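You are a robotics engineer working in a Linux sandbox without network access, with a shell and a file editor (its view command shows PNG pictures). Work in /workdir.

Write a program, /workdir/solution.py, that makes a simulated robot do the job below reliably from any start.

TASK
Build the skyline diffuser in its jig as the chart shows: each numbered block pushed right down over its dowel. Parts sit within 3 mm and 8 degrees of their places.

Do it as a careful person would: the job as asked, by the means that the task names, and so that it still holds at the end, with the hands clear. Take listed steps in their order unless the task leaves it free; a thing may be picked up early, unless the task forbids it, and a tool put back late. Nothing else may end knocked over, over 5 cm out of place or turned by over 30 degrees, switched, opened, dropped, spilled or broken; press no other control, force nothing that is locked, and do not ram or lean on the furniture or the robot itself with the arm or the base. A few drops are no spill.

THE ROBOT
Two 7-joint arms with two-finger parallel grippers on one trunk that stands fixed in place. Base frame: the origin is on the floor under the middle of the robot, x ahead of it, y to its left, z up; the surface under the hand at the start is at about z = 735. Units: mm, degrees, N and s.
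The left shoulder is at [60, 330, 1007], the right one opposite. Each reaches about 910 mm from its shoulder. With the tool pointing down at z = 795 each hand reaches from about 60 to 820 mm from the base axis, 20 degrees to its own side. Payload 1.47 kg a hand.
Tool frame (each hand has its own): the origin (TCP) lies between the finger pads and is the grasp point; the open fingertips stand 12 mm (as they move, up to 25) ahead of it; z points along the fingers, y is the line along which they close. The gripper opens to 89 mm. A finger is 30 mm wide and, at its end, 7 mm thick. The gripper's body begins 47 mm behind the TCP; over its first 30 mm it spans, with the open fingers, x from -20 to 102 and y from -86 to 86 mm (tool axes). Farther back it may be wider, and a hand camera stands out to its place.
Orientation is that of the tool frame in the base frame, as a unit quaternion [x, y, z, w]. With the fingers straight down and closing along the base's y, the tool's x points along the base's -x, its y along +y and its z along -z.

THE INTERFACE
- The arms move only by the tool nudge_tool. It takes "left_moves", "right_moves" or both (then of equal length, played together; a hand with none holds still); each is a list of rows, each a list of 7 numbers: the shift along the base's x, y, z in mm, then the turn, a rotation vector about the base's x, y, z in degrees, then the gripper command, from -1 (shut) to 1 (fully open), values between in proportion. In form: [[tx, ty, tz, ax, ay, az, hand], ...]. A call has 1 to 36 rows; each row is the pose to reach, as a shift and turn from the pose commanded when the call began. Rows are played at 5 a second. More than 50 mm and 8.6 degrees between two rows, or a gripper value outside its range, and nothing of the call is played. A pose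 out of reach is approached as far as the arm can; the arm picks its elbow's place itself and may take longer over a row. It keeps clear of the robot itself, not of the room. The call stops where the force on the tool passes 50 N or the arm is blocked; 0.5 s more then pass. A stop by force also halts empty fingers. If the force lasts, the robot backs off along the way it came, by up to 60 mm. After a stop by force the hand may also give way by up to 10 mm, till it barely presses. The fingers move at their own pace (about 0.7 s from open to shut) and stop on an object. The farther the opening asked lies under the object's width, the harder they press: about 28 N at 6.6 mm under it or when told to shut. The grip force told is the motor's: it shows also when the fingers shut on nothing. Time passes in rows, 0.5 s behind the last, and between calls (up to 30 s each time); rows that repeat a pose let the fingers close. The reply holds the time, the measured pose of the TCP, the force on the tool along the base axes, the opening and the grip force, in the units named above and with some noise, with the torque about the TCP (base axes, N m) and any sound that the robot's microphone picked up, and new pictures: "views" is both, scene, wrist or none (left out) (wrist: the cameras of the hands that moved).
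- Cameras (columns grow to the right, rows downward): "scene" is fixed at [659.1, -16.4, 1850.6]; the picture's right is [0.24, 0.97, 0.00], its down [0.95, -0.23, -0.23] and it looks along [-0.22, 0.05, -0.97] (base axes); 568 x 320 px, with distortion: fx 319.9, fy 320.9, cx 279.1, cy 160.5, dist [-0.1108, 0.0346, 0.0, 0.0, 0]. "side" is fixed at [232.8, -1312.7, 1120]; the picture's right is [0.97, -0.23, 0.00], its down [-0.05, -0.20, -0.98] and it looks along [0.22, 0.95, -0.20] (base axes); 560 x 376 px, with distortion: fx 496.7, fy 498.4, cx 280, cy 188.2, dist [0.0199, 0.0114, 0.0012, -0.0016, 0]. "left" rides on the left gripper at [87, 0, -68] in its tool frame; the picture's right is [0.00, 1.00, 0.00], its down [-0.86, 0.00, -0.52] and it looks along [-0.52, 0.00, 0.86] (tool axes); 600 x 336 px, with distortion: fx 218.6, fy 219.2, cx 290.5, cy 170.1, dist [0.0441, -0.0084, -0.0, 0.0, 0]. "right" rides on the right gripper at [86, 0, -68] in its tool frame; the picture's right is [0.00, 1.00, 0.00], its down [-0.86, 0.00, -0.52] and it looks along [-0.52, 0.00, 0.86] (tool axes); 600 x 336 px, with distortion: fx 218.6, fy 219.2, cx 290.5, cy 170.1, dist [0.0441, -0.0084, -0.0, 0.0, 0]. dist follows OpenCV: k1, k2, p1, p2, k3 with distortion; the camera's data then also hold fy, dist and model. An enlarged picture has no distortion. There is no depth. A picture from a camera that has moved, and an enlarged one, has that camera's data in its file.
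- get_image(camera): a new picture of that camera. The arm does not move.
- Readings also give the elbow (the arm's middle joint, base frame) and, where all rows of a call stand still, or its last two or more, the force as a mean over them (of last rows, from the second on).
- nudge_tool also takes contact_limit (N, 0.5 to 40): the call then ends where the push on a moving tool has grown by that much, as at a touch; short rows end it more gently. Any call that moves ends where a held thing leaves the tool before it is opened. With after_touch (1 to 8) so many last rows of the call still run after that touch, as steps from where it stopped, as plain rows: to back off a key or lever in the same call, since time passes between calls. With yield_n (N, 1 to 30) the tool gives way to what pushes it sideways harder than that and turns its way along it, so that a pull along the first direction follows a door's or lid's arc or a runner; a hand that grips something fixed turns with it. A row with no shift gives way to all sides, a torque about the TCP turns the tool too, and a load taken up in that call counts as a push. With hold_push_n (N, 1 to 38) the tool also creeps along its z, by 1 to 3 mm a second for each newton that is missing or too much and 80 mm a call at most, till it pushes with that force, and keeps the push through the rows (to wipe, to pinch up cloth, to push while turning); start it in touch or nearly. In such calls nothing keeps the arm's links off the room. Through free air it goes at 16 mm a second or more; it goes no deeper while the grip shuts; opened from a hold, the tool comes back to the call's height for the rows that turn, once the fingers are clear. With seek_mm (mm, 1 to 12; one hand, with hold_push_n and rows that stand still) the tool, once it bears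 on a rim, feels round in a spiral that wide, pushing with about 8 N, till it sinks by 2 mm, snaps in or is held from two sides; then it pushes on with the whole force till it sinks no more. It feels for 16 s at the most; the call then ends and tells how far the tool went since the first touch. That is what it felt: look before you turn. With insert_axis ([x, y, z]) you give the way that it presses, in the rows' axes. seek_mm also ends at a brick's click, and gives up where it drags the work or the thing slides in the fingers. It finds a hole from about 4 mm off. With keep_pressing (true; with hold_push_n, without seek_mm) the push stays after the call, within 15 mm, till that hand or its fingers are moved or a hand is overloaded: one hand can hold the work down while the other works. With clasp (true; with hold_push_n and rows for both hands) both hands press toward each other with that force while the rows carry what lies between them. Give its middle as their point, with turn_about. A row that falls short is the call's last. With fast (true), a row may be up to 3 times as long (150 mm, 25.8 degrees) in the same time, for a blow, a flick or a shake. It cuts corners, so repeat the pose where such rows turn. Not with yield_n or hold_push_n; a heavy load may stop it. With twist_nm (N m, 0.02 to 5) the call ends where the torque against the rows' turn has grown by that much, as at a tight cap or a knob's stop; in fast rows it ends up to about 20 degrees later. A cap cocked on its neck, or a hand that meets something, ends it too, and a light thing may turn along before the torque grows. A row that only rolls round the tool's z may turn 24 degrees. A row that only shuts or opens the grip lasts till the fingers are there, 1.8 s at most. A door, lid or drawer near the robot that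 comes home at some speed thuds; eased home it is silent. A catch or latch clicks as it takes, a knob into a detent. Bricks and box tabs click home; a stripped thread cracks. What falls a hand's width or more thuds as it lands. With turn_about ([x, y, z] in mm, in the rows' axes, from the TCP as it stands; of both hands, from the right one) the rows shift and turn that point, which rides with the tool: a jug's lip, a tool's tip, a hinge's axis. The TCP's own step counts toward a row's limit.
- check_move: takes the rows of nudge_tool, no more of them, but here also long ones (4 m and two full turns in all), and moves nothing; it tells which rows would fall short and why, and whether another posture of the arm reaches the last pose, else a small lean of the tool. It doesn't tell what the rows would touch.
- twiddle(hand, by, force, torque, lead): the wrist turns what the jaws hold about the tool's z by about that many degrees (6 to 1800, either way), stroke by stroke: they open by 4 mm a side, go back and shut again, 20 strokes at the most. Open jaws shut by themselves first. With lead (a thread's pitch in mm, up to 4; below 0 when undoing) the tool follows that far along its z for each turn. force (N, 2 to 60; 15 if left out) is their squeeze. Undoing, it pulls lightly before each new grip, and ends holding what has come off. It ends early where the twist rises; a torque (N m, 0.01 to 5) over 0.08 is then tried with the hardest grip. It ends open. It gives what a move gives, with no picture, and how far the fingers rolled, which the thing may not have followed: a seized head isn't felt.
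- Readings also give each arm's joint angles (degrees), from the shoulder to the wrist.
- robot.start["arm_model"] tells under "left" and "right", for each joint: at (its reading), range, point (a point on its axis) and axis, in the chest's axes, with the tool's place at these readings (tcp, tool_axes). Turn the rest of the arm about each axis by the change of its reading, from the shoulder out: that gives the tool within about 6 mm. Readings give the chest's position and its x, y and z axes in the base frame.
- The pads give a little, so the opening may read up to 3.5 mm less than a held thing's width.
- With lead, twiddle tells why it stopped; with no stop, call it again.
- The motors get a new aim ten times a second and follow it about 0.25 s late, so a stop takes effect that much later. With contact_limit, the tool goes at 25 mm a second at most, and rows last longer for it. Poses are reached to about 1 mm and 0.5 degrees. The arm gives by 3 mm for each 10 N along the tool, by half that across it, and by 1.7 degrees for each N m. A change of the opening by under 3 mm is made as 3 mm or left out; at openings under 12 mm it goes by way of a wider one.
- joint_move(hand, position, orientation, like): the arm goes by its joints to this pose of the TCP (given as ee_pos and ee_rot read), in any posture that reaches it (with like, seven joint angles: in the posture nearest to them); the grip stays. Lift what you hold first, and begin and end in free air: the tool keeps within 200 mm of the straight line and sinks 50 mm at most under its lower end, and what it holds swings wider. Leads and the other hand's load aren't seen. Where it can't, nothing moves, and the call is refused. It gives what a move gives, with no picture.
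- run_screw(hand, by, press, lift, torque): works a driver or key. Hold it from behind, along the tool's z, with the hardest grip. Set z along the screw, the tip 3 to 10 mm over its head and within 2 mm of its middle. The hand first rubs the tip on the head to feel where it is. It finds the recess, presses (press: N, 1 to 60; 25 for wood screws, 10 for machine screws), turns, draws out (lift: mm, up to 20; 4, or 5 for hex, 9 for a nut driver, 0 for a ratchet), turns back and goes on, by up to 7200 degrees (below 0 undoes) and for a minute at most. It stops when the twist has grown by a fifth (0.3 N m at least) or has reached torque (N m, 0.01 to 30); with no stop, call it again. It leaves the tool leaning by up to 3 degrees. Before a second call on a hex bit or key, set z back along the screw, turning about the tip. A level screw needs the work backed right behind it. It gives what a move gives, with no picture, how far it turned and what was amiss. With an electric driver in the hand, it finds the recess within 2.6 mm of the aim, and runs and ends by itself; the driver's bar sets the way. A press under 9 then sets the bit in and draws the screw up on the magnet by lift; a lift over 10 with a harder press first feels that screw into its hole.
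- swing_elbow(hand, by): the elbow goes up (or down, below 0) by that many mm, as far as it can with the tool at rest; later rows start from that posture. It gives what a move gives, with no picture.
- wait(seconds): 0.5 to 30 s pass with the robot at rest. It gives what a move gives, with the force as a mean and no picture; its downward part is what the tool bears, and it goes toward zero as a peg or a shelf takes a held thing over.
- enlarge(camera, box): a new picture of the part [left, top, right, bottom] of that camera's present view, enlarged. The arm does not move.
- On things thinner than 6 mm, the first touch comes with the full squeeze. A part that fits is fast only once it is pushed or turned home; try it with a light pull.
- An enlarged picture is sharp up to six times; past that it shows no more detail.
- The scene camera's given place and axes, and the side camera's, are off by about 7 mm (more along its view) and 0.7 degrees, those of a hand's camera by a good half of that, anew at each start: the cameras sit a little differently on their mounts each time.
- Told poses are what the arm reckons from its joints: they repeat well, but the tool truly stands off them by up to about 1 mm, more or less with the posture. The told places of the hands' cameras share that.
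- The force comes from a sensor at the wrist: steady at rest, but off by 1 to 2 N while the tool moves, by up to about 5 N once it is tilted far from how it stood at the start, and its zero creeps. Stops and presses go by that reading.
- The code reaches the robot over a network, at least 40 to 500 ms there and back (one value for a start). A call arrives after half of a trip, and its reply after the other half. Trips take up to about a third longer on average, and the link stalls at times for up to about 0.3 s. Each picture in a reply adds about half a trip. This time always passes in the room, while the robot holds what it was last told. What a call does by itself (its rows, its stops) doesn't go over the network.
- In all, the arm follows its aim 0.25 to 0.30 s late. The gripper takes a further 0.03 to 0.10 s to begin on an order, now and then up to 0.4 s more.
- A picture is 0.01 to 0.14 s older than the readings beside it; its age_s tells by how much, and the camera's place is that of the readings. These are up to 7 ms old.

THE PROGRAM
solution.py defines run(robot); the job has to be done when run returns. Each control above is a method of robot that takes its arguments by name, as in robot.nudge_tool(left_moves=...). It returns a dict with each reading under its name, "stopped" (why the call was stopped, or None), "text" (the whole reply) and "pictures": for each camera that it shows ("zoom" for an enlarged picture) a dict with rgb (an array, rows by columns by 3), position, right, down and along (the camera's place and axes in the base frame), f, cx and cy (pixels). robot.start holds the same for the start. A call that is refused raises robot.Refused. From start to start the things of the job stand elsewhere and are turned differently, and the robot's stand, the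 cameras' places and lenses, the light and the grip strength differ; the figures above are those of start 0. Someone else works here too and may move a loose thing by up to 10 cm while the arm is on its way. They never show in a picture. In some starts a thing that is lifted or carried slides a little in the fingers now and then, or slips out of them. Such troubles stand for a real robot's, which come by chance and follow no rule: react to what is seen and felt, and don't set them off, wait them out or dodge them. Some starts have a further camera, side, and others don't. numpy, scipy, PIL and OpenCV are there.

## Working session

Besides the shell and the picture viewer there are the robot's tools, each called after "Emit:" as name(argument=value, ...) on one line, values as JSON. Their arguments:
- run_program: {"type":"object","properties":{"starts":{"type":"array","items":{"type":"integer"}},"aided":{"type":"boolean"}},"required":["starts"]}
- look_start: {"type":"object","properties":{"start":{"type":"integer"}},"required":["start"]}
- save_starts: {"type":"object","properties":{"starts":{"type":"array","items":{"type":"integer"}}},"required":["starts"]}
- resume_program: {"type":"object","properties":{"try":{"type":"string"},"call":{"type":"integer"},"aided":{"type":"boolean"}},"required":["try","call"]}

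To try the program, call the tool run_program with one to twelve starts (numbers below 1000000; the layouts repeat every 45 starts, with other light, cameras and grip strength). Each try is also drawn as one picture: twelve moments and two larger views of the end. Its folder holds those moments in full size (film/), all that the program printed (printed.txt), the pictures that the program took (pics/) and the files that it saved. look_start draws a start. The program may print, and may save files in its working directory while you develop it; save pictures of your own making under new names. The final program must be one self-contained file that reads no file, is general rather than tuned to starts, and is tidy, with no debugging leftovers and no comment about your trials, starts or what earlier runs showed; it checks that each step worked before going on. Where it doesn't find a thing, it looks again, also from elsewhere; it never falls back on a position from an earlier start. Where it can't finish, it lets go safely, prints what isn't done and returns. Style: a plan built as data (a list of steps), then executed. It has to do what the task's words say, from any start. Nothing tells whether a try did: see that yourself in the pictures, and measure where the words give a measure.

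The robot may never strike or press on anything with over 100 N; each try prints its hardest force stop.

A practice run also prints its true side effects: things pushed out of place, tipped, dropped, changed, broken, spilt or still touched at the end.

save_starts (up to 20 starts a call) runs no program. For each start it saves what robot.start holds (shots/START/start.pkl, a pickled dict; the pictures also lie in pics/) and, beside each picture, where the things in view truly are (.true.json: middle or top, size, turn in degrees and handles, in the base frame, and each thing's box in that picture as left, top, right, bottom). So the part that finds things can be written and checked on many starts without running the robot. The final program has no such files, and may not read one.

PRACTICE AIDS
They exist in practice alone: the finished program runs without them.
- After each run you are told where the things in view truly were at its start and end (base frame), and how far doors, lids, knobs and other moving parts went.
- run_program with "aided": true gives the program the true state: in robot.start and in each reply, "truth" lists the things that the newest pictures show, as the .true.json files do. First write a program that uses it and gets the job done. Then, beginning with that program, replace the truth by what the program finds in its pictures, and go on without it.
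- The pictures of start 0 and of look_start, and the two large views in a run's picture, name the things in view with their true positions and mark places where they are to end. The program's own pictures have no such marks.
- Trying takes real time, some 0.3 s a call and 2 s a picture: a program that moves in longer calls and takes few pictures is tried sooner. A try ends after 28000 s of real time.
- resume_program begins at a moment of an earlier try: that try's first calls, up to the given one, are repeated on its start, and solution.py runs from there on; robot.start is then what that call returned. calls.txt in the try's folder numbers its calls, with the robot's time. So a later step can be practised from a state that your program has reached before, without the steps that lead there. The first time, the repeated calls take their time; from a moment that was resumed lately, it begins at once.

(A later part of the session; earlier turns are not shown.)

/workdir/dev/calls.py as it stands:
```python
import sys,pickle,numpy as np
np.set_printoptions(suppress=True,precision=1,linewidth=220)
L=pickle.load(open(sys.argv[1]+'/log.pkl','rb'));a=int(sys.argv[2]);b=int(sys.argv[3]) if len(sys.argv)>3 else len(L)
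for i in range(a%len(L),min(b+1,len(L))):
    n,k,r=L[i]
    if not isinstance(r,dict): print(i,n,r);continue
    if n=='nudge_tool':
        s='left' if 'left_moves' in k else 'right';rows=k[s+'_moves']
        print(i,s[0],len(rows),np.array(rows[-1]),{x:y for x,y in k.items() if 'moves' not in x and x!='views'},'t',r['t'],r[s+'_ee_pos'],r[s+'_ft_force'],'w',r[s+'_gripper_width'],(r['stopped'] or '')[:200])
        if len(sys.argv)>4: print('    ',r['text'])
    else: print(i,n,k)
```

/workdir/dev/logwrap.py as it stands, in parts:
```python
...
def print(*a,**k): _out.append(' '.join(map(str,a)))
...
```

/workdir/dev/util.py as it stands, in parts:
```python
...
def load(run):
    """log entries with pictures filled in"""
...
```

Emit:
run_program(starts=[11,13,14,16,17,18,20,21,22,23], aided=true)

```text
start 11: the program ran to its end; ended at 402 s after 215 calls; force stops 0; side effects: none; picture: runs/015_start11/film.png
truly, at the start (base frame, mm): birch diffuser block middle [697.0, 310.0, 790.0], turned -90.0 degrees; birch diffuser block middle [585.0, 146.0, 750.0], turned -117.0 degrees; walnut diffuser block middle [478.0, 67.0, 785.0], turned -112.0 degrees; cherry diffuser block middle [525.0, -122.0, 755.0], turned -111.0 degrees; oak diffuser block middle [519.0, -262.0, 780.0], turned -36.0 degrees; oak diffuser block middle [620.0, -468.0, 760.0], turned 32.0 degrees; oak diffuser block middle [789.0, 265.0, 800.0], turned -37.0 degrees; walnut diffuser block middle [702.0, 174.0, 805.0], turned 81.0 degrees; cherry diffuser block middle [782.0, 116.0, 795.0], turned 74.0 degrees; birch diffuser block middle [747.0, -187.0, 770.0], turned -170.0 degrees; walnut diffuser block middle [730.0, -285.0, 765.0], turned -126.0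 degrees; cherry diffuser block middle [722.0, -398.0, 775.0], turned 26.0 degrees; diffuser board middle [655.0, -20.0, 747.0], turned -90.0 degrees
truly, at the end (base frame, mm): birch diffuser block middle [708.0, 42.0, 802.0], turned -90.0 degrees; birch diffuser block middle [625.0, 42.0, 762.0], turned -90.0 degrees; walnut diffuser block middle [625.0, -83.0, 797.0], turned -90.0 degrees; cherry diffuser block middle [666.0, 0.0, 767.0], turned -90.0 degrees; oak diffuser block middle [708.0, -83.0, 792.0], turned 0.0 degrees; oak diffuser block middle [666.0, 42.0, 772.0], turned 90.0 degrees; oak diffuser block middle [666.0, -83.0, 812.0], turned -90.0 degrees; walnut diffuser block middle [624.0, -41.0, 817.0], turned 90.0 degrees; cherry diffuser block middle [666.0, -41.0, 807.0], turned 90.0 degrees; birch diffuser block middle [625.0, 1.0, 782.0], turned 180.0 degrees; walnut diffuser block middle [707.0, -41.0, 777.0], turned -90.0 degrees; cherry diffuser block middle [708.0, 1.0, 787.0], turned 90.0 degrees
truly, parts that move: brown spares box inner wall turns from 90 (shut) to 0 (open) degrees: -0 at the start, -0 to -0 on the way, -0 at the end; brown spares box wall top turns from 90 (shut) to 0 (open) degrees: -0 at the start, -0 to -0 on the way, -0 at the end
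  12 is off by [1.  0.5] 0.1 0.1
cpu 18 s, calls 216

start 13: the program ran to its end; ended at 271 s after 148 calls; force stops 0; side effects: none; picture: runs/015_start13/film.png
truly, at the start (base frame, mm): birch diffuser block middle [509.0, 338.0, 790.0], turned 168.0 degrees; birch diffuser block middle [471.0, 215.0, 750.0], turned -68.0 degrees; walnut diffuser block middle [419.0, 132.0, 785.0], turned 117.0 degrees; cherry diffuser block middle [383.0, -181.0, 755.0], turned 179.0 degrees; oak diffuser block middle [554.0, -234.0, 780.0], turned -120.0 degrees; oak diffuser block middle [575.0, -372.0, 760.0], turned 76.0 degrees; oak diffuser block middle [611.0, 379.0, 800.0], turned -78.0 degrees; walnut diffuser block middle [682.0, 238.0, 805.0], turned 117.0 degrees; cherry diffuser block middle [558.0, 207.0, 795.0], turned 112.0 degrees; birch diffuser block middle [641.0, -167.0, 770.0], turned 154.0 degrees; walnut diffuser block middle [636.0, -261.0, 765.0], turned -12.0 degrees; cherry diffuser block middle [651.0, -376.0, 775.0], turned -59.0 degrees; diffuser board middle [555.0, -20.0, 747.0], turned -90.0 degrees; diffuser chart middle [809.0, -269.0, 868.0], turned -86.0 degrees
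truly, at the end (base frame, mm): birch diffuser block middle [509.0, 338.0, 790.0], turned 168.0 degrees; birch diffuser block middle [523.0, 43.0, 762.0], turned -89.0 degrees; walnut diffuser block middle [419.0, 132.0, 785.0], turned 117.0 degrees; cherry diffuser block middle [565.0, 1.0, 767.0], turned -180.0 degrees; oak diffuser block middle [600.0, -296.0, 755.0], turned -139.0 degrees; oak diffuser block middle [564.0, 43.0, 772.0], turned -179.0 degrees; oak diffuser block middle [611.0, 379.0, 800.0], turned -78.0 degrees; walnut diffuser block middle [682.0, 238.0, 805.0], turned 117.0 degrees; cherry diffuser block middle [558.0, 207.0, 795.0], turned 112.0 degrees; birch diffuser block middle [524.0, 2.0, 782.0], turned 92.0 degrees; walnut diffuser block middle [607.0, -40.0, 777.0], turned 1.0 degrees; cherry diffuser block middle [607.0, 2.0, 787.0], turned 1.0 degrees; diffuser chart middle [809.0, -269.0, 868.0], turned -86.0 degrees; spike pack middle [590.0, -655.0, 746.0], turned -86.0 degrees; diffuser board middle [555.0, -19.0, 747.0], turned -90.0 degrees; binding post pack middle [490.0, -655.0, 746.0], turned -86.0 degrees
Stopped: stopped in row 5 (right hand): the held thing left the tool; the commanded pose is now the measured one. Not done: seat block 7, seat block 8, seat blo
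cpu 12 s, calls 149

start 14: the program ran to its end; ended at 172 s after 72 calls; force stops 0; side effects: none; picture: runs/015_start14/film.png
truly, at the start (base frame, mm): birch diffuser block middle [650.0, 315.0, 790.0], turned 172.0 degrees; birch diffuser block middle [546.0, 180.0, 750.0], turned 164.0 degrees; walnut diffuser block middle [599.0, 84.0, 785.0], turned -15.0 degrees; cherry diffuser block middle [614.0, -245.0, 755.0], turned -64.0 degrees; oak diffuser block middle [475.0, -310.0, 780.0], turned -64.0 degrees; oak diffuser block middle [568.0, -469.0, 760.0], turned 142.0 degrees; oak diffuser block middle [735.0, 289.0, 800.0], turned 82.0 degrees; walnut diffuser block middle [784.0, 158.0, 805.0], turned -54.0 degrees; cherry diffuser block middle [783.0, -33.0, 795.0], turned 60.0 degrees; birch diffuser block middle [703.0, -248.0, 770.0], turned 156.0 degrees; walnut diffuser block middle [707.0, -357.0, 765.0], turned -77.0 degrees; cherry diffuser block middle [599.0, -393.0, 775.0], turned -166.0 degrees; diffuser board middle [655.0, -70.0, 747.0], turned -90.0 degrees
truly, at the end (base frame, mm): birch diffuser block middle [650.0, 315.0, 790.0], turned 172.0 degrees; birch diffuser block middle [624.0, -7.0, 762.0], turned -180.0 degrees; walnut diffuser block middle [599.0, 84.0, 785.0], turned -15.0 degrees; cherry diffuser block middle [501.0, -40.0, 755.0], turned -101.0 degrees; oak diffuser block middle [475.0, -310.0, 780.0], turned -64.0 degrees; oak diffuser block middle [568.0, -469.0, 760.0], turned 142.0 degrees; oak diffuser block middle [735.0, 289.0, 800.0], turned 82.0 degrees; walnut diffuser block middle [784.0, 158.0, 805.0], turned -54.0 degrees; cherry diffuser block middle [783.0, -33.0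, 795.0], turned 60.0 degrees; birch diffuser block middle [703.0, -248.0, 770.0], turned 156.0 degrees; walnut diffuser block middle [707.0, -357.0, 765.0], turned -77.0 degrees; cherry diffuser block middle [599.0, -393.0, 775.0], turned -166.0 degrees; diffuser board middle [655.0, -70.0, 747.0], turned -90.0 degrees; diffuser chart middle [908.0, -313.0, 868.0], turned -83.0 degrees
Stopped: the right hand fell short by 52 mm. Not done: seat block 2, seat block 3, seat block 4, seat block 5, seat block 6, seat block 7, seat block 8, seat bl
cpu 5 s, calls 73

start 16: the program ran to its end; ended at 136 s after 72 calls; force stops 0; side effects: none; picture: runs/015_start16/film.png
truly, at the start (base frame, mm): birch diffuser block middle [498.0, 187.0, 790.0], turned 172.0 degrees; birch diffuser block middle [628.0, 57.0, 750.0], turned -99.0 degrees; walnut diffuser block middle [524.0, 76.0, 785.0], turned -79.0 degrees; cherry diffuser block middle [492.0, -179.0, 755.0], turned -19.0 degrees; oak diffuser block middle [625.0, -356.0, 780.0], turned 108.0 degrees; oak diffuser block middle [671.0, -576.0, 760.0], turned 40.0 degrees; oak diffuser block middle [694.0, 193.0, 800.0], turned -116.0 degrees; walnut diffuser block middle [699.0, 105.0, 805.0], turned -62.0 degrees; cherry diffuser block middle [798.0, 65.0, 795.0], turned 112.0 degrees; birch diffuser block middle [720.0, -283.0, 770.0], turned -86.0 degrees; walnut diffuser block middle [735.0, -355.0, 765.0], turned 21.0 degrees; cherry diffuser block middle [708.0, -443.0, 775.0], turned -96.0 degrees; diffuser board middle [655.0, -120.0, 747.0], turned -90.0 degrees; diffuser chart middle [936.0, -348.0, 868.0], turned -94.0 degrees
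truly, at the end (base frame, mm): birch diffuser block middle [498.0, 187.0, 790.0], turned 172.0 degrees; birch diffuser block middle [624.0, -58.0, 762.0], turned -90.0 degrees; walnut diffuser block middle [524.0, 76.0, 785.0], turned -79.0 degrees; cherry diffuser block middle [586.0, -112.0, 767.0], turned 163.0 degrees; oak diffuser block middle [625.0, -356.0, 780.0], turned 108.0 degrees; oak diffuser block middle [671.0, -576.0, 760.0], turned 40.0 degrees; oak diffuser block middle [694.0, 193.0, 800.0], turned -116.0 degrees; walnut diffuser block middle [699.0, 105.0, 805.0], turned -62.0 degrees; cherry diffuser block middle [798.0, 65.0, 795.0], turned 112.0 degrees; birch diffuser block middle [720.0, -283.0, 770.0], turned -86.0 degrees; walnut diffuser block middle [735.0, -355.0, 765.0], turned 21.0 degrees; cherry diffuser block middle [708.0, -443.0, 775.0], turned -96.0 degrees; diffuser board middle [655.0, -120.0, 747.0], turned -90.0 degrees; diffuser chart middle [936.0, -348.0, 868.0], turned -94.0 degrees
Stopped: the right hand fell short by 49 mm. Not done: seat block 2, seat block 3, seat block 4, seat block 5, seat block 6, seat block 7, seat block 8, seat bl
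cpu 6 s, calls 73

start 17: the program ran to its end; ended at 96 s after 43 calls; force stops 0; side effects: none; picture: runs/015_start17/film.png
truly, at the start (base frame, mm): birch diffuser block middle [570.0, 267.0, 790.0], turned 118.0 degrees; birch diffuser block middle [557.0, 153.0, 750.0], turned -107.0 degrees; walnut diffuser block middle [525.0, 44.0, 785.0], turned 44.0 degrees; cherry diffuser block middle [540.0, -210.0, 755.0], turned 59.0 degrees; oak diffuser block middle [572.0, -397.0, 780.0], turned -119.0 degrees; oak diffuser block middle [650.0, -483.0, 760.0], turned -16.0 degrees; oak diffuser block middle [638.0, 363.0, 800.0], turned 14.0 degrees; walnut diffuser block middle [693.0, 203.0, 805.0], turned -148.0 degrees; cherry diffuser block middle [780.0, 166.0, 795.0], turned 53.0 degrees; birch diffuser block middle [762.0, -224.0, 770.0], turned -116.0 degrees; walnut diffuser block middle [626.0, -320.0, 765.0], turned -93.0 degrees; cherry diffuser block middle [758.0, -449.0, 775.0], turned -45.0 degrees; diffuser board middle [655.0, -70.0, 747.0], turned -90.0 degrees
truly, at the end (base frame, mm): birch diffuser block middle [570.0, 267.0, 790.0], turned 118.0 degrees; birch diffuser block middle [557.0, 153.0, 750.0], turned -107.0 degrees; walnut diffuser block middle [525.0, 44.0, 785.0], turned 44.0 degrees; cherry diffuser block middle [540.0, -210.0, 755.0], turned 59.0 degrees; oak diffuser block middle [572.0, -397.0, 780.0], turned -119.0 degrees; oak diffuser block middle [650.0, -483.0, 760.0], turned -16.0 degrees; oak diffuser block middle [638.0, 363.0, 800.0], turned 14.0 degrees; walnut diffuser block middle [693.0, 203.0, 805.0], turned -148.0 degrees; cherry diffuser block middle [780.0, 166.0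, 795.0], turned 53.0 degrees; birch diffuser block middle [762.0, -224.0, 770.0], turned -116.0 degrees; walnut diffuser block middle [626.0, -320.0, 765.0], turned -93.0 degrees; cherry diffuser block middle [758.0, -449.0, 775.0], turned -45.0 degrees; diffuser board middle [655.0, -70.0, 747.0], turned -90.0 degrees; leaflet middle [941.0, 170.0, 868.0], turned 90.0 degrees
Stopped: the right hand fell short by 94 mm. Not done: seat block 1, seat block 2, seat block 3, seat block 4, seat block 5, seat block 6, seat block 7, seat bl
cpu 3 s, calls 44

start 18: the program ran to its end; ended at 155 s after 75 calls; force stops 0; side effects: none; picture: runs/015_start18/film.png
truly, at the start (base frame, mm): birch diffuser block middle [540.0, 272.0, 790.0], turned 107.0 degrees; birch diffuser block middle [502.0, 140.0, 750.0], turned -92.0 degrees; walnut diffuser block middle [446.0, 44.0, 785.0], turned -18.0 degrees; cherry diffuser block middle [445.0, -194.0, 755.0], turned 74.0 degrees; oak diffuser block middle [436.0, -347.0, 780.0], turned 16.0 degrees; oak diffuser block middle [432.0, -534.0, 760.0], turned 111.0 degrees; oak diffuser block middle [731.0, 125.0, 800.0], turned 125.0 degrees; walnut diffuser block middle [632.0, 142.0, 805.0], turned -95.0 degrees; cherry diffuser block middle [619.0, 43.0, 795.0], turned -28.0 degrees; birch diffuser block middle [583.0, -290.0, 770.0], turned -73.0 degrees; walnut diffuser block middle [658.0, -283.0, 765.0], turned 78.0 degrees; cherry diffuser block middle [706.0, -372.0, 775.0], turned -176.0 degrees; diffuser board middle [605.0, -120.0, 747.0], turned -90.0 degrees
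truly, at the end (base frame, mm): birch diffuser block middle [540.0, 272.0, 790.0], turned 107.0 degrees; birch diffuser block middle [574.0, -57.0, 762.0], turned -90.0 degrees; walnut diffuser block middle [446.0, 44.0, 785.0], turned -18.0 degrees; cherry diffuser block middle [495.0, -88.0, 755.0], turned -42.0 degrees; oak diffuser block middle [436.0, -347.0, 780.0], turned 16.0 degrees; oak diffuser block middle [432.0, -534.0, 760.0], turned 111.0 degrees; oak diffuser block middle [731.0, 125.0, 800.0], turned 125.0 degrees; walnut diffuser block middle [632.0, 142.0, 805.0], turned -95.0 degrees; cherry diffuser block middle [619.0, 43.0, 795.0], turned -28.0 degrees; birch diffuser block middle [583.0, -290.0, 770.0], turned -73.0 degrees; walnut diffuser block middle [658.0, -283.0, 765.0], turned 78.0 degrees; cherry diffuser block middle [706.0, -372.0, 775.0], turned -176.0 degrees; diffuser board middle [605.0, -120.0, 747.0], turned -90.0 degrees; diffuser chart middle [878.0, -354.0, 868.0], turned -84.0 degrees
Stopped: stopped in row 9 (right hand): the held thing left the tool; the commanded pose is now the measured one. Not done: seat block 2, seat block 3, seat blo
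cpu 6 s, calls 76

start 20: the program ran to its end; ended at 446 s after 223 calls; force stops 0; side effects: none; picture: runs/015_start20/film.png
truly, at the start (base frame, mm): birch diffuser block middle [441.0, 212.0, 790.0], turned -107.0 degrees; birch diffuser block middle [613.0, 91.0, 750.0], turned -157.0 degrees; walnut diffuser block middle [421.0, 99.0, 785.0], turned 169.0 degrees; cherry diffuser block middle [442.0, -318.0, 755.0], turned 135.0 degrees; oak diffuser block middle [432.0, -195.0, 780.0], turned 160.0 degrees; oak diffuser block middle [519.0, -417.0, 760.0], turned 173.0 degrees; oak diffuser block middle [601.0, 249.0, 800.0], turned 5.0 degrees; walnut diffuser block middle [631.0, 159.0, 805.0], turned -100.0 degrees; cherry diffuser block middle [694.0, 68.0, 795.0], turned -111.0 degrees; birch diffuser block middle [536.0, -253.0, 770.0], turned -161.0 degrees; walnut diffuser block middle [666.0, -285.0, 765.0], turned -119.0 degrees; cherry diffuser block middle [653.0, -449.0, 775.0], turned -139.0 degrees; leaflet middle [891.0, 170.0, 868.0], turned 90.0 degrees; diffuser board middle [605.0, -70.0, 747.0], turned -90.0 degrees
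truly, at the end (base frame, mm): birch diffuser block middle [658.0, -8.0, 802.0], turned -89.0 degrees; birch diffuser block middle [574.0, -8.0, 762.0], turned 180.0 degrees; walnut diffuser block middle [574.0, -133.0, 797.0], turned -180.0 degrees; cherry diffuser block middle [616.0, -49.0, 767.0], turned -180.0 degrees; oak diffuser block middle [658.0, -133.0, 792.0], turned -180.0 degrees; oak diffuser block middle [616.0, -8.0, 772.0], turned -180.0 degrees; oak diffuser block middle [616.0, -133.0, 812.0], turned 0.0 degrees; walnut diffuser block middle [574.0, -91.0, 817.0], turned -90.0 degrees; cherry diffuser block middle [616.0, -91.0, 807.0], turned -90.0 degrees; birch diffuser block middle [574.0, -49.0, 782.0], turned -180.0 degrees; walnut diffuser block middle [658.0, -91.0, 777.0], turned -90.0 degrees; cherry diffuser block middle [658.0, -50.0, 787.0], turned -90.0 degrees
truly, parts that move: brown spares box inner wall turns from 90 (shut) to 0 (open) degrees: -0 at the start, -0 to -0 on the way, -0 at the end
  12 is off by [0.9 0.6] 0.0 -0.2
cpu 20 s, calls 224

start 21: the program ran to its end; ended at 364 s after 210 calls; force stops 0; side effects: none; picture: runs/015_start21/film.png
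truly, at the start (base frame, mm): birch diffuser block middle [548.0, 429.0, 790.0], turned -159.0 degrees; birch diffuser block middle [440.0, 280.0, 750.0], turned -102.0 degrees; walnut diffuser block middle [437.0, 200.0, 785.0], turned 51.0 degrees; cherry diffuser block middle [487.0, -150.0, 755.0], turned 162.0 degrees; oak diffuser block middle [509.0, -251.0, 780.0], turned 152.0 degrees; oak diffuser block middle [467.0, -340.0, 760.0], turned -138.0 degrees; oak diffuser block middle [668.0, 453.0, 800.0], turned 97.0 degrees; walnut diffuser block middle [640.0, 304.0, 805.0], turned 111.0 degrees; cherry diffuser block middle [628.0, 188.0, 795.0], turned -102.0 degrees; birch diffuser block middle [624.0, -132.0, 770.0], turned -21.0 degrees; walnut diffuser block middle [623.0, -235.0, 765.0], turned -97.0 degrees; cherry diffuser block middle [685.0, -215.0, 775.0], turned -77.0 degrees; diffuser board middle [605.0, 30.0, 747.0], turned -90.0 degrees; diffuser chart middle [860.0, -198.0, 868.0], turned -81.0 degrees
truly, at the end (base frame, mm): birch diffuser block middle [658.0, 92.0, 802.0], turned -180.0 degrees; birch diffuser block middle [575.0, 92.0, 762.0], turned -180.0 degrees; walnut diffuser block middle [574.0, -33.0, 797.0], turned 91.0 degrees; cherry diffuser block middle [616.0, 50.0, 767.0], turned -179.0 degrees; oak diffuser block middle [658.0, -33.0, 792.0], turned 180.0 degrees; oak diffuser block middle [616.0, 92.0, 772.0], turned -89.0 degrees; oak diffuser block middle [616.0, -33.0, 812.0], turned 90.0 degrees; walnut diffuser block middle [574.0, 9.0, 817.0], turned 90.0 degrees; cherry diffuser block middle [616.0, 9.0, 807.0], turned -90.0 degrees; birch diffuser block middle [574.0, 51.0, 782.0], turned 0.0 degrees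; walnut diffuser block middle [657.0, 9.0, 777.0], turned -90.0 degrees; cherry diffuser block middle [658.0, 50.0, 787.0], turned 0.0 degrees; binding post pack middle [540.0, -605.0, 746.0], turned -86.0 degrees
truly, parts that move: brown spares box inner wall turns from 90 (shut) to 0 (open) degrees: -0 at the start, -0 to -0 on the way, -0 at the end
  12 is off by [0.7 0.4] 0.0 0.1
cpu 18 s, calls 211

start 22: the program ran to its end; ended at 422 s after 216 calls; force stops 0; side effects: none; picture: runs/015_start22/film.png
truly, at the start (base frame, mm): birch diffuser block middle [567.0, 367.0, 790.0], turned -152.0 degrees; birch diffuser block middle [587.0, 262.0, 750.0], turned -108.0 degrees; walnut diffuser block middle [493.0, 69.0, 785.0], turned 142.0 degrees; cherry diffuser block middle [722.0, -174.0, 755.0], turned -86.0 degrees; oak diffuser block middle [512.0, -249.0, 780.0], turned -67.0 degrees; oak diffuser block middle [586.0, -319.0, 760.0], turned 129.0 degrees; oak diffuser block middle [719.0, 376.0, 800.0], turned 95.0 degrees; walnut diffuser block middle [790.0, 239.0, 805.0], turned -118.0 degrees; cherry diffuser block middle [792.0, 123.0, 795.0], turned 71.0 degrees; birch diffuser block middle [515.0, -164.0, 770.0], turned 57.0 degrees; walnut diffuser block middle [619.0, -236.0, 765.0], turned 71.0 degrees; cherry diffuser block middle [720.0, -403.0, 775.0], turned -83.0 degrees; diffuser board middle [655.0, -20.0, 747.0], turned -90.0 degrees
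truly, at the end (base frame, mm): birch diffuser block middle [708.0, 43.0, 802.0], turned -180.0 degrees; birch diffuser block middle [624.0, 43.0, 762.0], turned -89.0 degrees; walnut diffuser block middle [624.0, -82.0, 797.0], turned -178.0 degrees; cherry diffuser block middle [666.0, 2.0, 767.0], turned -89.0 degrees; oak diffuser block middle [708.0, -81.0, 792.0], turned -89.0 degrees; oak diffuser block middle [666.0, 43.0, 772.0], turned -179.0 degrees; oak diffuser block middle [666.0, -82.0, 812.0], turned 0.0 degrees; walnut diffuser block middle [624.0, -41.0, 817.0], turned -90.0 degrees; cherry diffuser block middle [665.0, -41.0, 807.0], turned 90.0 degrees; birch diffuser block middle [624.0, 1.0, 782.0], turned 91.0 degrees; walnut diffuser block middle [708.0, -40.0, 777.0], turned 91.0 degrees; cherry diffuser block middle [708.0, 2.0, 787.0], turned 1.0 degrees
truly, parts that move: brown spares box inner wall turns from 90 (shut) to 0 (open) degrees: -0 at the start, -0 to -0 on the way, -0 at the end
  12 is off by [0.9 0.7] 0.3 0.0
cpu 18 s, calls 217

start 23: the program ran to its end; ended at 380 s after 211 calls; force stops 0; side effects: none; picture: runs/015_start23/film.png
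truly, at the start (base frame, mm): birch diffuser block middle [509.0, 208.0, 790.0], turned -163.0 degrees; birch diffuser block middle [396.0, 123.0, 750.0], turned -87.0 degrees; walnut diffuser block middle [428.0, -51.0, 785.0], turned -81.0 degrees; cherry diffuser block middle [384.0, -290.0, 755.0], turned -56.0 degrees; oak diffuser block middle [487.0, -287.0, 780.0], turned -88.0 degrees; oak diffuser block middle [461.0, -481.0, 760.0], turned -11.0 degrees; oak diffuser block middle [613.0, 295.0, 800.0], turned 156.0 degrees; walnut diffuser block middle [564.0, 85.0, 805.0], turned -67.0 degrees; cherry diffuser block middle [679.0, 156.0, 795.0], turned -19.0 degrees; birch diffuser block middle [620.0, -291.0, 770.0], turned -74.0 degrees; walnut diffuser block middle [550.0, -385.0, 765.0], turned -148.0 degrees; cherry diffuser block middle [572.0, -488.0, 775.0], turned 77.0 degrees; diffuser board middle [555.0, -120.0, 747.0], turned -90.0 degrees
truly, at the end (base frame, mm): birch diffuser block middle [608.0, -57.0, 802.0], turned -179.0 degrees; birch diffuser block middle [525.0, -57.0, 762.0], turned -86.0 degrees; walnut diffuser block middle [525.0, -182.0, 797.0], turned -91.0 degrees; cherry diffuser block middle [566.0, -98.0, 767.0], turned -89.0 degrees; oak diffuser block middle [608.0, -182.0, 792.0], turned -90.0 degrees; oak diffuser block middle [566.0, -57.0, 772.0], turned 4.0 degrees; oak diffuser block middle [566.0, -182.0, 812.0], turned -180.0 degrees; walnut diffuser block middle [537.0, 58.0, 755.0], turned -140.0 degrees; cherry diffuser block middle [566.0, -140.0, 807.0], turned 0.0 degrees; birch diffuser block middle [524.0, -98.0, 782.0], turned -89.0 degrees; walnut diffuser block middle [608.0, -140.0, 777.0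], turned -179.0 degrees; cherry diffuser block middle [608.0, -99.0, 787.0], turned 90.0 degrees; diffuser board middle [556.0, -119.0, 747.0], turned -90.0 degrees; diffuser chart middle [813.0, -333.0, 868.0], turned -91.0 degrees
Stopped: the left hand fell short by 94 mm. Not done: seat block 12, take the hands away
cpu 20 s, calls 212
```

```bash
cd /workdir && for s in 13 14 16 17 18 23; do echo == $s; grep -v -E "held \[|insert: |is off by|board|chart" runs/015_start$s/out.txt | tail -5 | cut -c1-230; done; echo; grep -H -E "moved|slid|not between|width|not seen|seek" runs/015_*/out.txt | cut -c1-150
```

```text
== 13
  slid [-2.1 -0.   4.6] 1.8 width 40.2
move 7 right tilt 0 cost 2
DROP 7 stopped in row 5 (right hand): the held thing left the tool; the commanded pose is now the measured one [ 561. -213.  903.] from [ 554. -233.  780.] to [609. -81. 793.]
Stopped: stopped in row 5 (right hand): the held thing left the tool; the commanded pose is now the measured one. Not done: seat block 7, seat block 8, seat block 9, seat block 10, seat block 11, seat block 12, take the hands away
cpu 12 s, calls 149
== 14
move 1 left tilt 15 cost 28
move 2 right tilt 15 cost 10
DROP 2 the right hand fell short by 49 mm [648. -96. 834.] from [ 615. -245.  755.] to [666. -48. 767.]
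Stopped: the right hand fell short by 52 mm. Not done: seat block 2, seat block 3, seat block 4, seat block 5, seat block 6, seat block 7, seat block 8, seat block 9, seat block 10, seat block 11, seat block 12, take the hands awa
cpu 5 s, calls 73
== 16
move 1 left tilt 15 cost 28
move 2 right tilt 15 cost 10
DROP 2 the right hand fell short by 15 mm [ 650. -105.  836.] from [ 494. -180.  755.] to [666. -98. 768.]
Stopped: the right hand fell short by 49 mm. Not done: seat block 2, seat block 3, seat block 4, seat block 5, seat block 6, seat block 7, seat block 8, seat block 9, seat block 10, seat block 11, seat block 12, take the hands awa
cpu 6 s, calls 73
== 17
moved 1 [557. 139. 750.] [559. 151. 750.] 382
move 1 right tilt 15 cost 28
Stopped: the right hand fell short by 94 mm. Not done: seat block 1, seat block 2, seat block 3, seat block 4, seat block 5, seat block 6, seat block 7, seat block 8, seat block 9, seat block 10, seat block 11, seat block 12, take
cpu 3 s, calls 44
== 18
move 1 right tilt 15 cost 28
move 2 right tilt 0 cost 9
DROP 2 stopped in row 9 (right hand): the held thing left the tool; the commanded pose is now the measured one [ 586. -115.  831.] from [ 446. -195.  755.] to [616. -98. 767.]
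Stopped: stopped in row 9 (right hand): the held thing left the tool; the commanded pose is now the measured one. Not done: seat block 2, seat block 3, seat block 4, seat block 5, seat block 6, seat block 7, seat block 8, seat blo
cpu 6 s, calls 76
== 23
move 11 right tilt 45 cost 27
move 12 left tilt 15 cost 10
DROP 12 the left hand fell short by 69 mm [ 534.  -75. 1036.] from [564.  85. 805.] to [ 523. -143.  817.]
Stopped: the left hand fell short by 94 mm. Not done: seat block 12, take the hands away
cpu 20 s, calls 212

runs/015_start11/out.txt:  slid [-1.1 -0.1  3.4] -0.2 width 40.0
runs/015_start11/out.txt:  slid [-1.9 -0.   1.8] 0.2 width 40.0
runs/015_start13/out.txt:moved 2 [ 384. -190.  755.] [ 384. -181.  755.] 156
runs/015_start13/out.txt:  slid [-2.1 -0.   4.6] 1.8 width 40.2
runs/015_start16/out.txt:moved 1 [624.  43. 750.] [629.  57. 750.] 396
runs/015_start17/out.txt:moved 1 [557. 139. 750.] [559. 151. 750.] 382
runs/015_start22/out.txt:  slid [-1.7 -0.   3.5] 1.4 width 39.9
runs/015_start22/out.txt:moved 8 [489.  60. 785.] [493.  68. 785.] 168
runs/015_start23/out.txt:moved 1 [396. 112. 750.] [397. 122. 750.] 403
```

```bash
cd /workdir && python3 dev/calls.py runs/015_start17 38 44 v | cut -c1-400; for s in 14 16; do echo == $s;  python3 dev/calls.py runs/015_start$s 58 72 | grep -v enlarge | cut -c1-260; done
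```

```text
38 enlarge {'camera': 'left', 'box': [0, 0, 600, 336]}
39 l 5 [150.    0.1  -0.   -0.1  -0.   -0.1   1. ] {} t 87.8 [688.0, 212.0, 1046.7] [0.2, -0.4, 0.0] w 89.0 
     t: 87.8
left_ee_pos: [688.0, 212.0, 1046.7]
left_ee_rot: [0.964, 0.001, 0.266, -0.002]
left_ft_force: [0.2, -0.4, 0.0]
left_torque: [0.05, 0.01, 0.04]
left_gripper_width: 89.0
left_grasp_force: 0.0
left_joint angles: [-102.3, -35.5, 98.9, 100.4, 43.7, 46.2, -14.9]
left_elbow: [148.1, 167.9, 1241.0]
right_ee_pos: [330.1, -429.7, 1080.1]
right_ee_rot: [0.991, -0.002, 0.133, 0.0]
right_ft_force: [-0.1, -0.1, -0.7]
right_torque: [0.0, -0.03, 0.0]
right_gripper_width: 89.0
right_grasp_force: 0.0
right_joint angles: [-116.0, 45.4, 135.5, 120.1, 143.0, -81.4, -153.1]
right_elbow: [13.0, -509.9, 1239.1]
left joints allow a turn about the tool's z of: [180.0, -200.0]
chest position: [-0.0, -0.1, 1007.1]
chest axes: [[1.0, 0.0, 0.0], [0.0, 1.0, 0.0], [0.0, 0.0, 1.0]]
40 enlarge {'camera': 'left', 'box': [0, 0, 600, 336]}
41 l 12 [-357.8  218.1   32.9   -0.1   16.    -0.     1. ] {} t 91.1 [329.8, 429.9, 1080.3] [0.1, -0.3, 0.1] w 89.0 
     t: 91.1
left_ee_pos: [329.8, 429.9, 1080.3]
left_ee_rot: [0.991, 0.0, 0.132, 0.002]
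left_ft_force: [0.1, -0.3, 0.1]
left_torque: [0.04, 0.01, 0.02]
left_gripper_width: 89.0
left_grasp_force: 0.0
left_joint angles: [-59.1, -54.3, 19.5, 140.5, 27.0, 81.9, -47.4]
left_elbow: [-32.0, 142.1, 1218.0]
right_ee_pos: [330.1, -429.8, 1080.1]
right_ee_rot: [0.991, -0.002, 0.133, 0.0]
right_ft_force: [-0.1, 0.0, -0.4]
right_torque: [-0.03, -0.03, -0.01]
right_gripper_width: 89.0
right_grasp_force: 0.1
right_joint angles: [-115.9, 45.5, 135.5, 120.1, 143.0, -81.4, -153.1]
right_elbow: [13.0, -509.9, 1239.1]
left joints allow a turn about the tool's z of: [240.0, -280.0]
chest position: [-0.0, -0.1, 1007.1]
chest axes: [[1.0, 0.0001, 0.0], [-0.0001, 1.0, 0.0], [0.0, 0.0, 1.0]]
42 r 18 [ 228.2  577.4 -222.6   -0.1    0.1   72.4    0.3] {} t 95.0 [525.3, 63.9, 889.0] [-0.1, 0.4, 0.2] w 57.9 
     t: 95.0
left_ee_pos: [330.1, 430.0, 1080.4]
left_ee_rot: [0.991, 0.0, 0.131, 0.002]
left_ft_force: [-0.1, -0.6, 0.0]
left_torque: [0.08, -0.02, 0.02]
left_gripper_width: 89.0
left_grasp_force: 0.0
left_joint angles: [-59.1, -54.2, 19.6, 140.4, 27.0, 81.8, -47.4]
left_elbow: [-31.9, 141.9, 1218.8]
right_ee_pos: [525.3, 63.9, 889.0]
right_ee_rot: [0.85, 0.511, 0.111, -0.066]
right_ft_force: [-0.1, 0.4, 0.2]
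right_torque: [-0.08, 0.0, -0.02]
right_gripper_width: 57.9
right_grasp_force: 0.1
right_joint angles: [16.7, 81.2, 101.7, 48.9, 87.8, -89.7, -175.8]
right_elbow: [321.0, -198.1, 1061.9]
right hand out of reach, approached as far as the arm can: row 15 (row 15: joint 7 at its end (1 is at the shoulder); short by 18.0 mm and 2.0 degrees)
right joints allow a turn about the tool's z of: [350.0, 0.0]
chest position: [-0.0, -0.1, 1007.1]
chest axes: [[1.0, 0.0, 0.0], [0.0, 1.0, 0.0], [0.0, 0.0, 1.0]]
43 r 4 [ 32.8  83.6 -31.7   0.2   0.   10.3   0.3] {} t 95.8 [525.0, 64.8, 888.0] [0.1, -0.1, 0.2] w 57.9 
     t: 95.8
left_ee_pos: [330.0, 430.1, 1080.3]
left_ee_rot: [0.991, 0.0, 0.131, 0.002]
left_ft_force: [0.0, -0.6, 0.1]
left_torque: [0.09, 0.0, 0.02]
left_gripper_width: 89.0
left_grasp_force: 0.1
left_joint angles: [-59.1, -54.2, 19.6, 140.4, 27.0, 81.8, -47.4]
left_elbow: [-31.9, 141.9, 1218.8]
right_ee_pos: [525.0, 64.8, 888.0]
right_ee_rot: [0.85, 0.51, 0.113, -0.066]
right_ft_force: [0.1, -0.1, 0.2]
right_torque: [0.0, 0.04, 0.0]
right_gripper_width: 57.9
right_grasp_force: 0.0
right_joint angles: [16.6, 81.3, 101.6, 49.4, 87.7, -89.5, -175.4]
right_elbow: [321.0, -198.1, 1061.9]
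right hand out of reach, approached as far as the arm can: row 1 (row 1: joint 7 at its end (1 is at the shoulder); short by 31.0 mm and 3.0 degrees)
right joints allow a turn about the tool's z of: [350.0, 0.0]
chest position: [-0.0, -0.1, 1007.1]
chest axes: [[1.0, 0.0, 0.0], [0.0, 1.0, 0.0], [0.0, 0.0, 1.0]]
== 14
59 r 9 [  0.6   2.5 -80.1  -0.1   0.1  -1.    0.3] {} t 150.9 [611.6, -246.8, 778.5] [-0.1, 0.1, 0.2] w 58.0 
61 r 2 [ 0.  0.  0. -0.  0. -0. -1.] {} t 153.6 [611.9, -246.7, 778.7] [0.1, 0.1, 0.1] w 40.0 
63 r 11 [ 50.2 198.   56.5   0.   -0.1 -26.   -1. ] {} t 157.5 [648.5, -95.9, 833.9] [-0.1, 0.0, -0.4] w 40.0 
64 r 3 [13.7 47.5  1.   0.3 -0.1 -6.1 -1. ] {} t 158.7 [648.4, -95.9, 834.0] [-0.2, 0.0, -0.3] w 40.0 
65 r 5 [-39.1  -0.  126.3   1.  -15.9  -6.2   1. ] {} t 160.9 [608.5, -95.5, 959.8] [0.1, 0.2, 0.1] w 88.8 
67 r 5 [ -90.2 -130.1   -7.2   -0.   -21.7   -0.1    1. ] {} t 164.1 [519.0, -226.1, 952.6] [-0.3, -0.1, 0.1] w 88.8 
69 r 8 [ -0.1 260.1   0.1   0.    0.    0.    1. ] {} t 167.6 [518.8, 34.8, 953.0] [-0.2, -0.2, 0.2] w 88.8 
71 r 9 [ 171.1 -260.2   24.8    0.    40.     0.     1. ] {} t 171.0 [660.7, -183.2, 972.9] [-0.1, -0.1, 0.2] w 88.8 
72 r 3 [ 29.2 -42.7   4.8   0.1   6.8   0.    1. ] {} t 172.2 [661.0, -183.0, 973.1] [-0.2, 0.2, 0.2] w 88.8 
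== 16
59 r 9 [ -2.1  -1.3 -79.9  -0.   -0.1  -0.2   0.3] {} t 120.5 [490.8, -179.3, 778.5] [-0.3, -0.9, -0.4] w 58.1 
61 r 2 [ 0.  0.  0.  0.  0. -0. -1.] {} t 122.6 [490.9, -179.3, 778.6] [-0.6, -0.7, -0.5] w 40.0 
63 r 11 [172.9  80.9  57.4  -0.    0.1  19.1  -1. ] {} t 125.7 [649.5, -104.6, 835.6] [-0.4, -0.5, -0.7] w 40.0 
64 r 2 [14.   6.3  0.1  0.   0.3  1.5 -1. ] {} t 126.6 [650.1, -105.2, 836.3] [-0.6, -0.8, -0.8] w 40.0 
65 r 5 [-39.2  -0.  120.7  -0.  -15.8   0.    1. ] {} t 128.3 [610.0, -104.5, 957.5] [-0.6, -0.8, -0.4] w 88.9 
67 r 5 [ -88.9 -130.2   -7.3   -0.1  -21.6    0.     1. ] {} t 130.4 [521.6, -235.0, 949.5] [-0.4, -0.8, -0.1] w 88.9 
69 r 8 [  0.  259.9   0.1  -0.1   0.    0.1   1. ] {} t 132.8 [522.3, 24.8, 949.6] [-0.3, -1.1, -0.5] w 88.9 
71 r 9 [ 168.6 -260.    24.8   -0.    40.     0.1    1. ] {} t 135.3 [663.2, -193.4, 970.7] [-0.7, -0.5, -0.6] w 88.9 
72 r 3 [ 27.3 -41.8   3.9  -0.3   6.3  -0.3   1. ] {} t 136.1 [663.6, -195.0, 970.2] [-0.5, -0.7, -0.3] w 88.9 
```

```bash
cd /workdir && cat > tmp/t14.py <<'E'
import pickle,glob,numpy as np
np.set_printoptions(suppress=True,precision=0,linewidth=200)
S=pickle.load(open('shots/0/start.pkl','rb'))
for h in ('left','right'):
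    m=S['arm_model'][h]; print(h,m.keys()); print(np.array(m['range']).T); print(np.array(m['at']));print(np.array(m['point']));print(np.round(m['axis'],2).tolist()); print(m['tcp'],m['tool_axes'])
for r in sorted(glob.glob('runs/01[45]_*')):
    L=pickle.load(open(r+'/log.pkl','rb'))
    for h in ('left','right'):
        J=np.array([x[2][h+'_joint angles'] for x in L if isinstance(x[2],dict) and h+'_joint angles' in x[2]])
        print(r[5:],h[0],J[0],J.min(0),J.max(0))
    for i,x in enumerate(L):
        if isinstance(x[2],dict):
            t=[l for l in x[2].get('text','').split('\n') if 'out of reach' in l]
            if t:
                h=t[0].split()[0]; print('    ',i,t[0][50:170],np.array(x[2][h+'_joint angles'])); break
E
python3 tmp/t14.py
```

```text
left dict_keys(['at', 'range', 'point', 'axis', 'slides', 'tcp', 'tool_axes'])
[[-175. -116. -175.   -3. -175.  -95. -175.]
 [ 175.  118.  175.  181.  175.  178.  175.]]
[  33.  -32.  -16.  127.   -9.   84. -160.]
[[ 60. 330.   0.]
 [ 60. 330.   0.]
 [-71. 416. 248.]
 [-27. 405. 275.]
 [304. 296. 317.]
 [304. 296. 317.]
 [376. 270. 220.]]
[[0.0, 0.0, -1.0], [0.55, 0.84, 0.0], [0.45, -0.29, -0.85], [0.32, 0.93, -0.15], [-0.93, 0.34, 0.1], [0.34, 0.94, -0.0], [-0.0, 0.0, 1.0]]
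[375.8, 270.2, 70.2] [[-1.0, -0.0003, -0.0002], [-0.0003, 1.0, -0.0004], [0.0002, -0.0004, -1.0]]
right dict_keys(['at', 'range', 'point', 'axis', 'slides', 'tcp', 'tool_axes'])
[[-175. -116. -175.   -3. -175.  -95. -175.]
 [ 175.  118.  175.  181.  175.  178.  175.]]
[  83.  -17.  -50.  115.  -13.   77. -142.]
[[  60. -330.    0.]
 [  60. -330.    0.]
 [  50. -414.  281.]
 [  94. -386.  290.]
 [ 382. -185.  285.]
 [ 382. -185.  285.]
 [ 442. -138.  188.]]
[[0.0, 0.0, 1.0], [-0.99, 0.12, 0.0], [-0.03, -0.29, 0.96], [-0.56, 0.8, 0.22], [0.77, 0.6, -0.23], [-0.61, 0.79, 0.0], [-0.0, -0.0, -1.0]]
[441.4, -138.4, 38.4] [[-1.0, 0.0003, 0.0007], [0.0003, 1.0, -0.0003], [-0.0007, -0.0003, -1.0]]
014_start3 l [  38.  -18.  -15.  118.   -5.   80. -155.] [-118.  -58.  -19.   58.  -83.   18. -155.] [ 38.  79. 128. 144.  48.  80. 105.]
014_start3 r [  23.   -1.    4.  113.    0.   68. -153.] [-160.  -68.   -5.   56.  -39.  -16. -153.] [ 23.  25. 144. 144.  78.  82. 108.]
014_start4 l [  61.  -24.  -23.  120.   -9.   83. -139.] [ -97.  -73.  -23.   68.  -30.   23. -139.] [ 61.  48. 118. 155.  51.  83. 103.]
014_start4 r [  80.  -30.  -48.  124.  -23.   78. -139.] [ -64.  -80.  -48.   85.  -65.  -18. -139.] [ 80.  44.  58. 166.  30.  83.  96.]
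014_start6 l [  61.  -22.  -22.  120.   -8.   81. -138.] [ -32.  -50.  -22.  120.   -8.   25. -138.] [ 61.   6.  38. 147.  30.  81. 102.]
014_start6 r [ -63.   35.   86.   97.  -35.   82. -152.] [-148.    9.   50.   90. -107.   24. -153.] [  8.  71. 155. 148. -10.  91. 107.]
014_start7 l [  61.  -21.  -22.  118.   -8.   82. -138.] [ -82.  -51.  -22.   64.  -48.   -3. -138.] [ 61.  72.  87. 144.  32.  82. 103.]
014_start7 r [-40. -14.  -3. 126.  -1.  68. 137.] [-150.  -68.  -18.   70.  -30.  -21. -118.] [ 22.  63. 150. 144.  68.  84. 137.]
014_start8 l [  32.   -7.   -3.  114.   -0.   73. -151.] [ -90.  -76.   -3.   76.  -48.   20. -151.] [ 32.  38. 111. 144.  61.  80. 110.]
014_start8 r [  73.  -46.  -40.  125.  -28.   93. -139.] [ -27.  -55.  -54.   79.  -28.  -35. -139.] [ 73.  48.  36. 144.  77.  94.  99.]
014_start9 l [  40.  -12.  -13.  119.   -3.   73. -152.] [ -48.  -53.  -13.   99.  -42.   32. -152.] [ 40.  34.  63. 144.  48.  78. 107.]
014_start9 r [  74.  -45.  -40.  124.  -27.   93. -139.] [ -38.  -55.  -98.   75.  -27.  -24. -139.] [112.  49.  37. 144.  54.  93. 100.]
015_start11 l [  66.  -25.  -46.  115.  -18.   83. -154.] [ -46.  -50.  -46.   65.  -66.   -1. -154.] [ 66.  70.  74. 144.  15.  83. 100.]
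015_start11 r [  83.  -18.  -50.  114.  -14.   78. -142.] [ -26.  -57. -102.   59. -106.    6. -142.] [112.  60.  33. 144.  75.  79. 109.]
015_start13 l [  35.  -29.  -17.  128.   -8.   80. -158.] [ -55.  -53.  -17.   88.  -38.   24. -158.] [ 35.  45.  59. 148.  38.  80.  99.]
015_start13 r [  73.  -13.  -44.  123.  -10.   67. -146.] [ -36.  -55.  -44.   78.  -51.  -18. -146.] [ 73.  49.  57. 180.  30.  78.  98.]
015_start14 l [  39.  -16.  -15.  126.   -4.   69. -154.] [-151.  -52.  -15.   80.  -37.   30. -154.] [ 39.  63. 150. 144.  53.  83. 106.]
015_start14 r [  17.   -1.    5.  117.    0.   64. -157.] [-117.  -50.   -3.   22.  -33.  -86. -162.] [ 22.  78. 136. 156. 144.  78. 108.]
     63 arm can: row 9 (row 9: the arm is stretched; short by 21.0 mm and 2.0 degrees) [  16.   78.   66.   22.  109.  -79. -150.]
015_start16 l [  61.  -21.  -22.  118.   -8.   82. -138.] [-118.  -56.  -22.   82.  -31.   32. -138.] [ 61.  32. 140. 144.  41.  82. 102.]
015_start16 r [ -61.   37.   82.   98.  -38.   79. -152.] [-151.   -9.   45.   26.  -38.  -89. -161.] [ 18.  78. 154. 158. 137.  89.  93.]
     63 arm can: row 10 (row 10: the arm is stretched; short by 16.0 mm and 2.0 degrees) [  15.   76.   60.   26.  113.  -78. -141.]
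015_start17 l [  37.  -26.  -17.  129.   -7.   76. -157.] [-102.  -54.  -17.  100.  -41.   31. -157.] [ 37.  31.  99. 144.  48.  82. 108.]
015_start17 r [  47.   -8.  -18.  120.   -3.   68. -150.] [-116.  -52.  -18.   49.  -11.  -90. -176.] [ 47.  81. 136. 144. 154.  78. 102.]
     42 arm can: row 15 (row 15: joint 7 at its end (1 is at the shoulder); short by 18.0 mm and 2.0 degrees) [  17.   81.  102.   49.   88.  -90. -176.]
015_start18 l [  25.   -4.    1.  115.   -0.   68. -154.] [-145.  -35.    1.  107.  -46.   30. -154.] [ 25.  69. 152. 144.  15.  90. 110.]
015_start18 r [  82.  -26.  -50.  122.  -20.   76. -140.] [-124.  -56.  -50.   77.  -34.  -22. -140.] [ 82.  51. 137. 172.  44.  81. 100.]
015_start20 l [ -27.   25.   48.   90.  -19.   73. -156.] [-139.  -79.   14.   57.  -19.   33. -158.] [-25.  25. 140. 142.  82.  86.  58.]
015_start20 r [  78.  -37.  -45.  124.  -25.   85. -139.] [-156.  -76.  -45.   76.  -30.  -20. -139.] [ 78.  64. 150. 156.  64.  85.  99.]
015_start21 l [  77.  -29.  -61.  124.  -26.   73. -152.] [ -41.  -52.  -61.   62.  -53.   24. -153.] [ 77.  47.  47. 147.  15.  83. 100.]
015_start21 r [  37.   -7.   -8.  120.   -1.   66. -151.] [ -82.  -52.  -12.   75.  -25.  -11. -151.] [ 42.  54.  86. 152.  75.  79. 105.]
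015_start22 l [  73.  -22.  -62.  113.  -20.   78. -163.] [ -26.  -50. -164.   49.  -45.    5. -163.] [128.  58.  40. 144.  83.  81.  97.]
015_start22 r [  85.  -24.  -50.  115.  -18.   82. -140.] [ -30.  -62.  -50.   59. -106.    6. -140.] [ 85.  56.  37. 144.  63.  82. 110.]
015_start23 l [-36.   8.  -3. 103.   0.  69. 141.] [-101.  -80. -117.   68.  -96.  -18.  -87.] [175.  44. 128. 144.  46. 103. 141.]
015_start23 r [  81.  -32.  -47.  121.  -23.   83. -139.] [-151.  -56.  -47.   62.  -29.  -18. -139.] [ 81.  65. 150. 158.  30.  83.  96.]
     206 rm can: row 13 (row 13: joint 1 at its end (1 is at the shoulder); short by 12.0 mm and 1.0 degrees) [175. -52. -92.  78. -67.  93.  80.]
```

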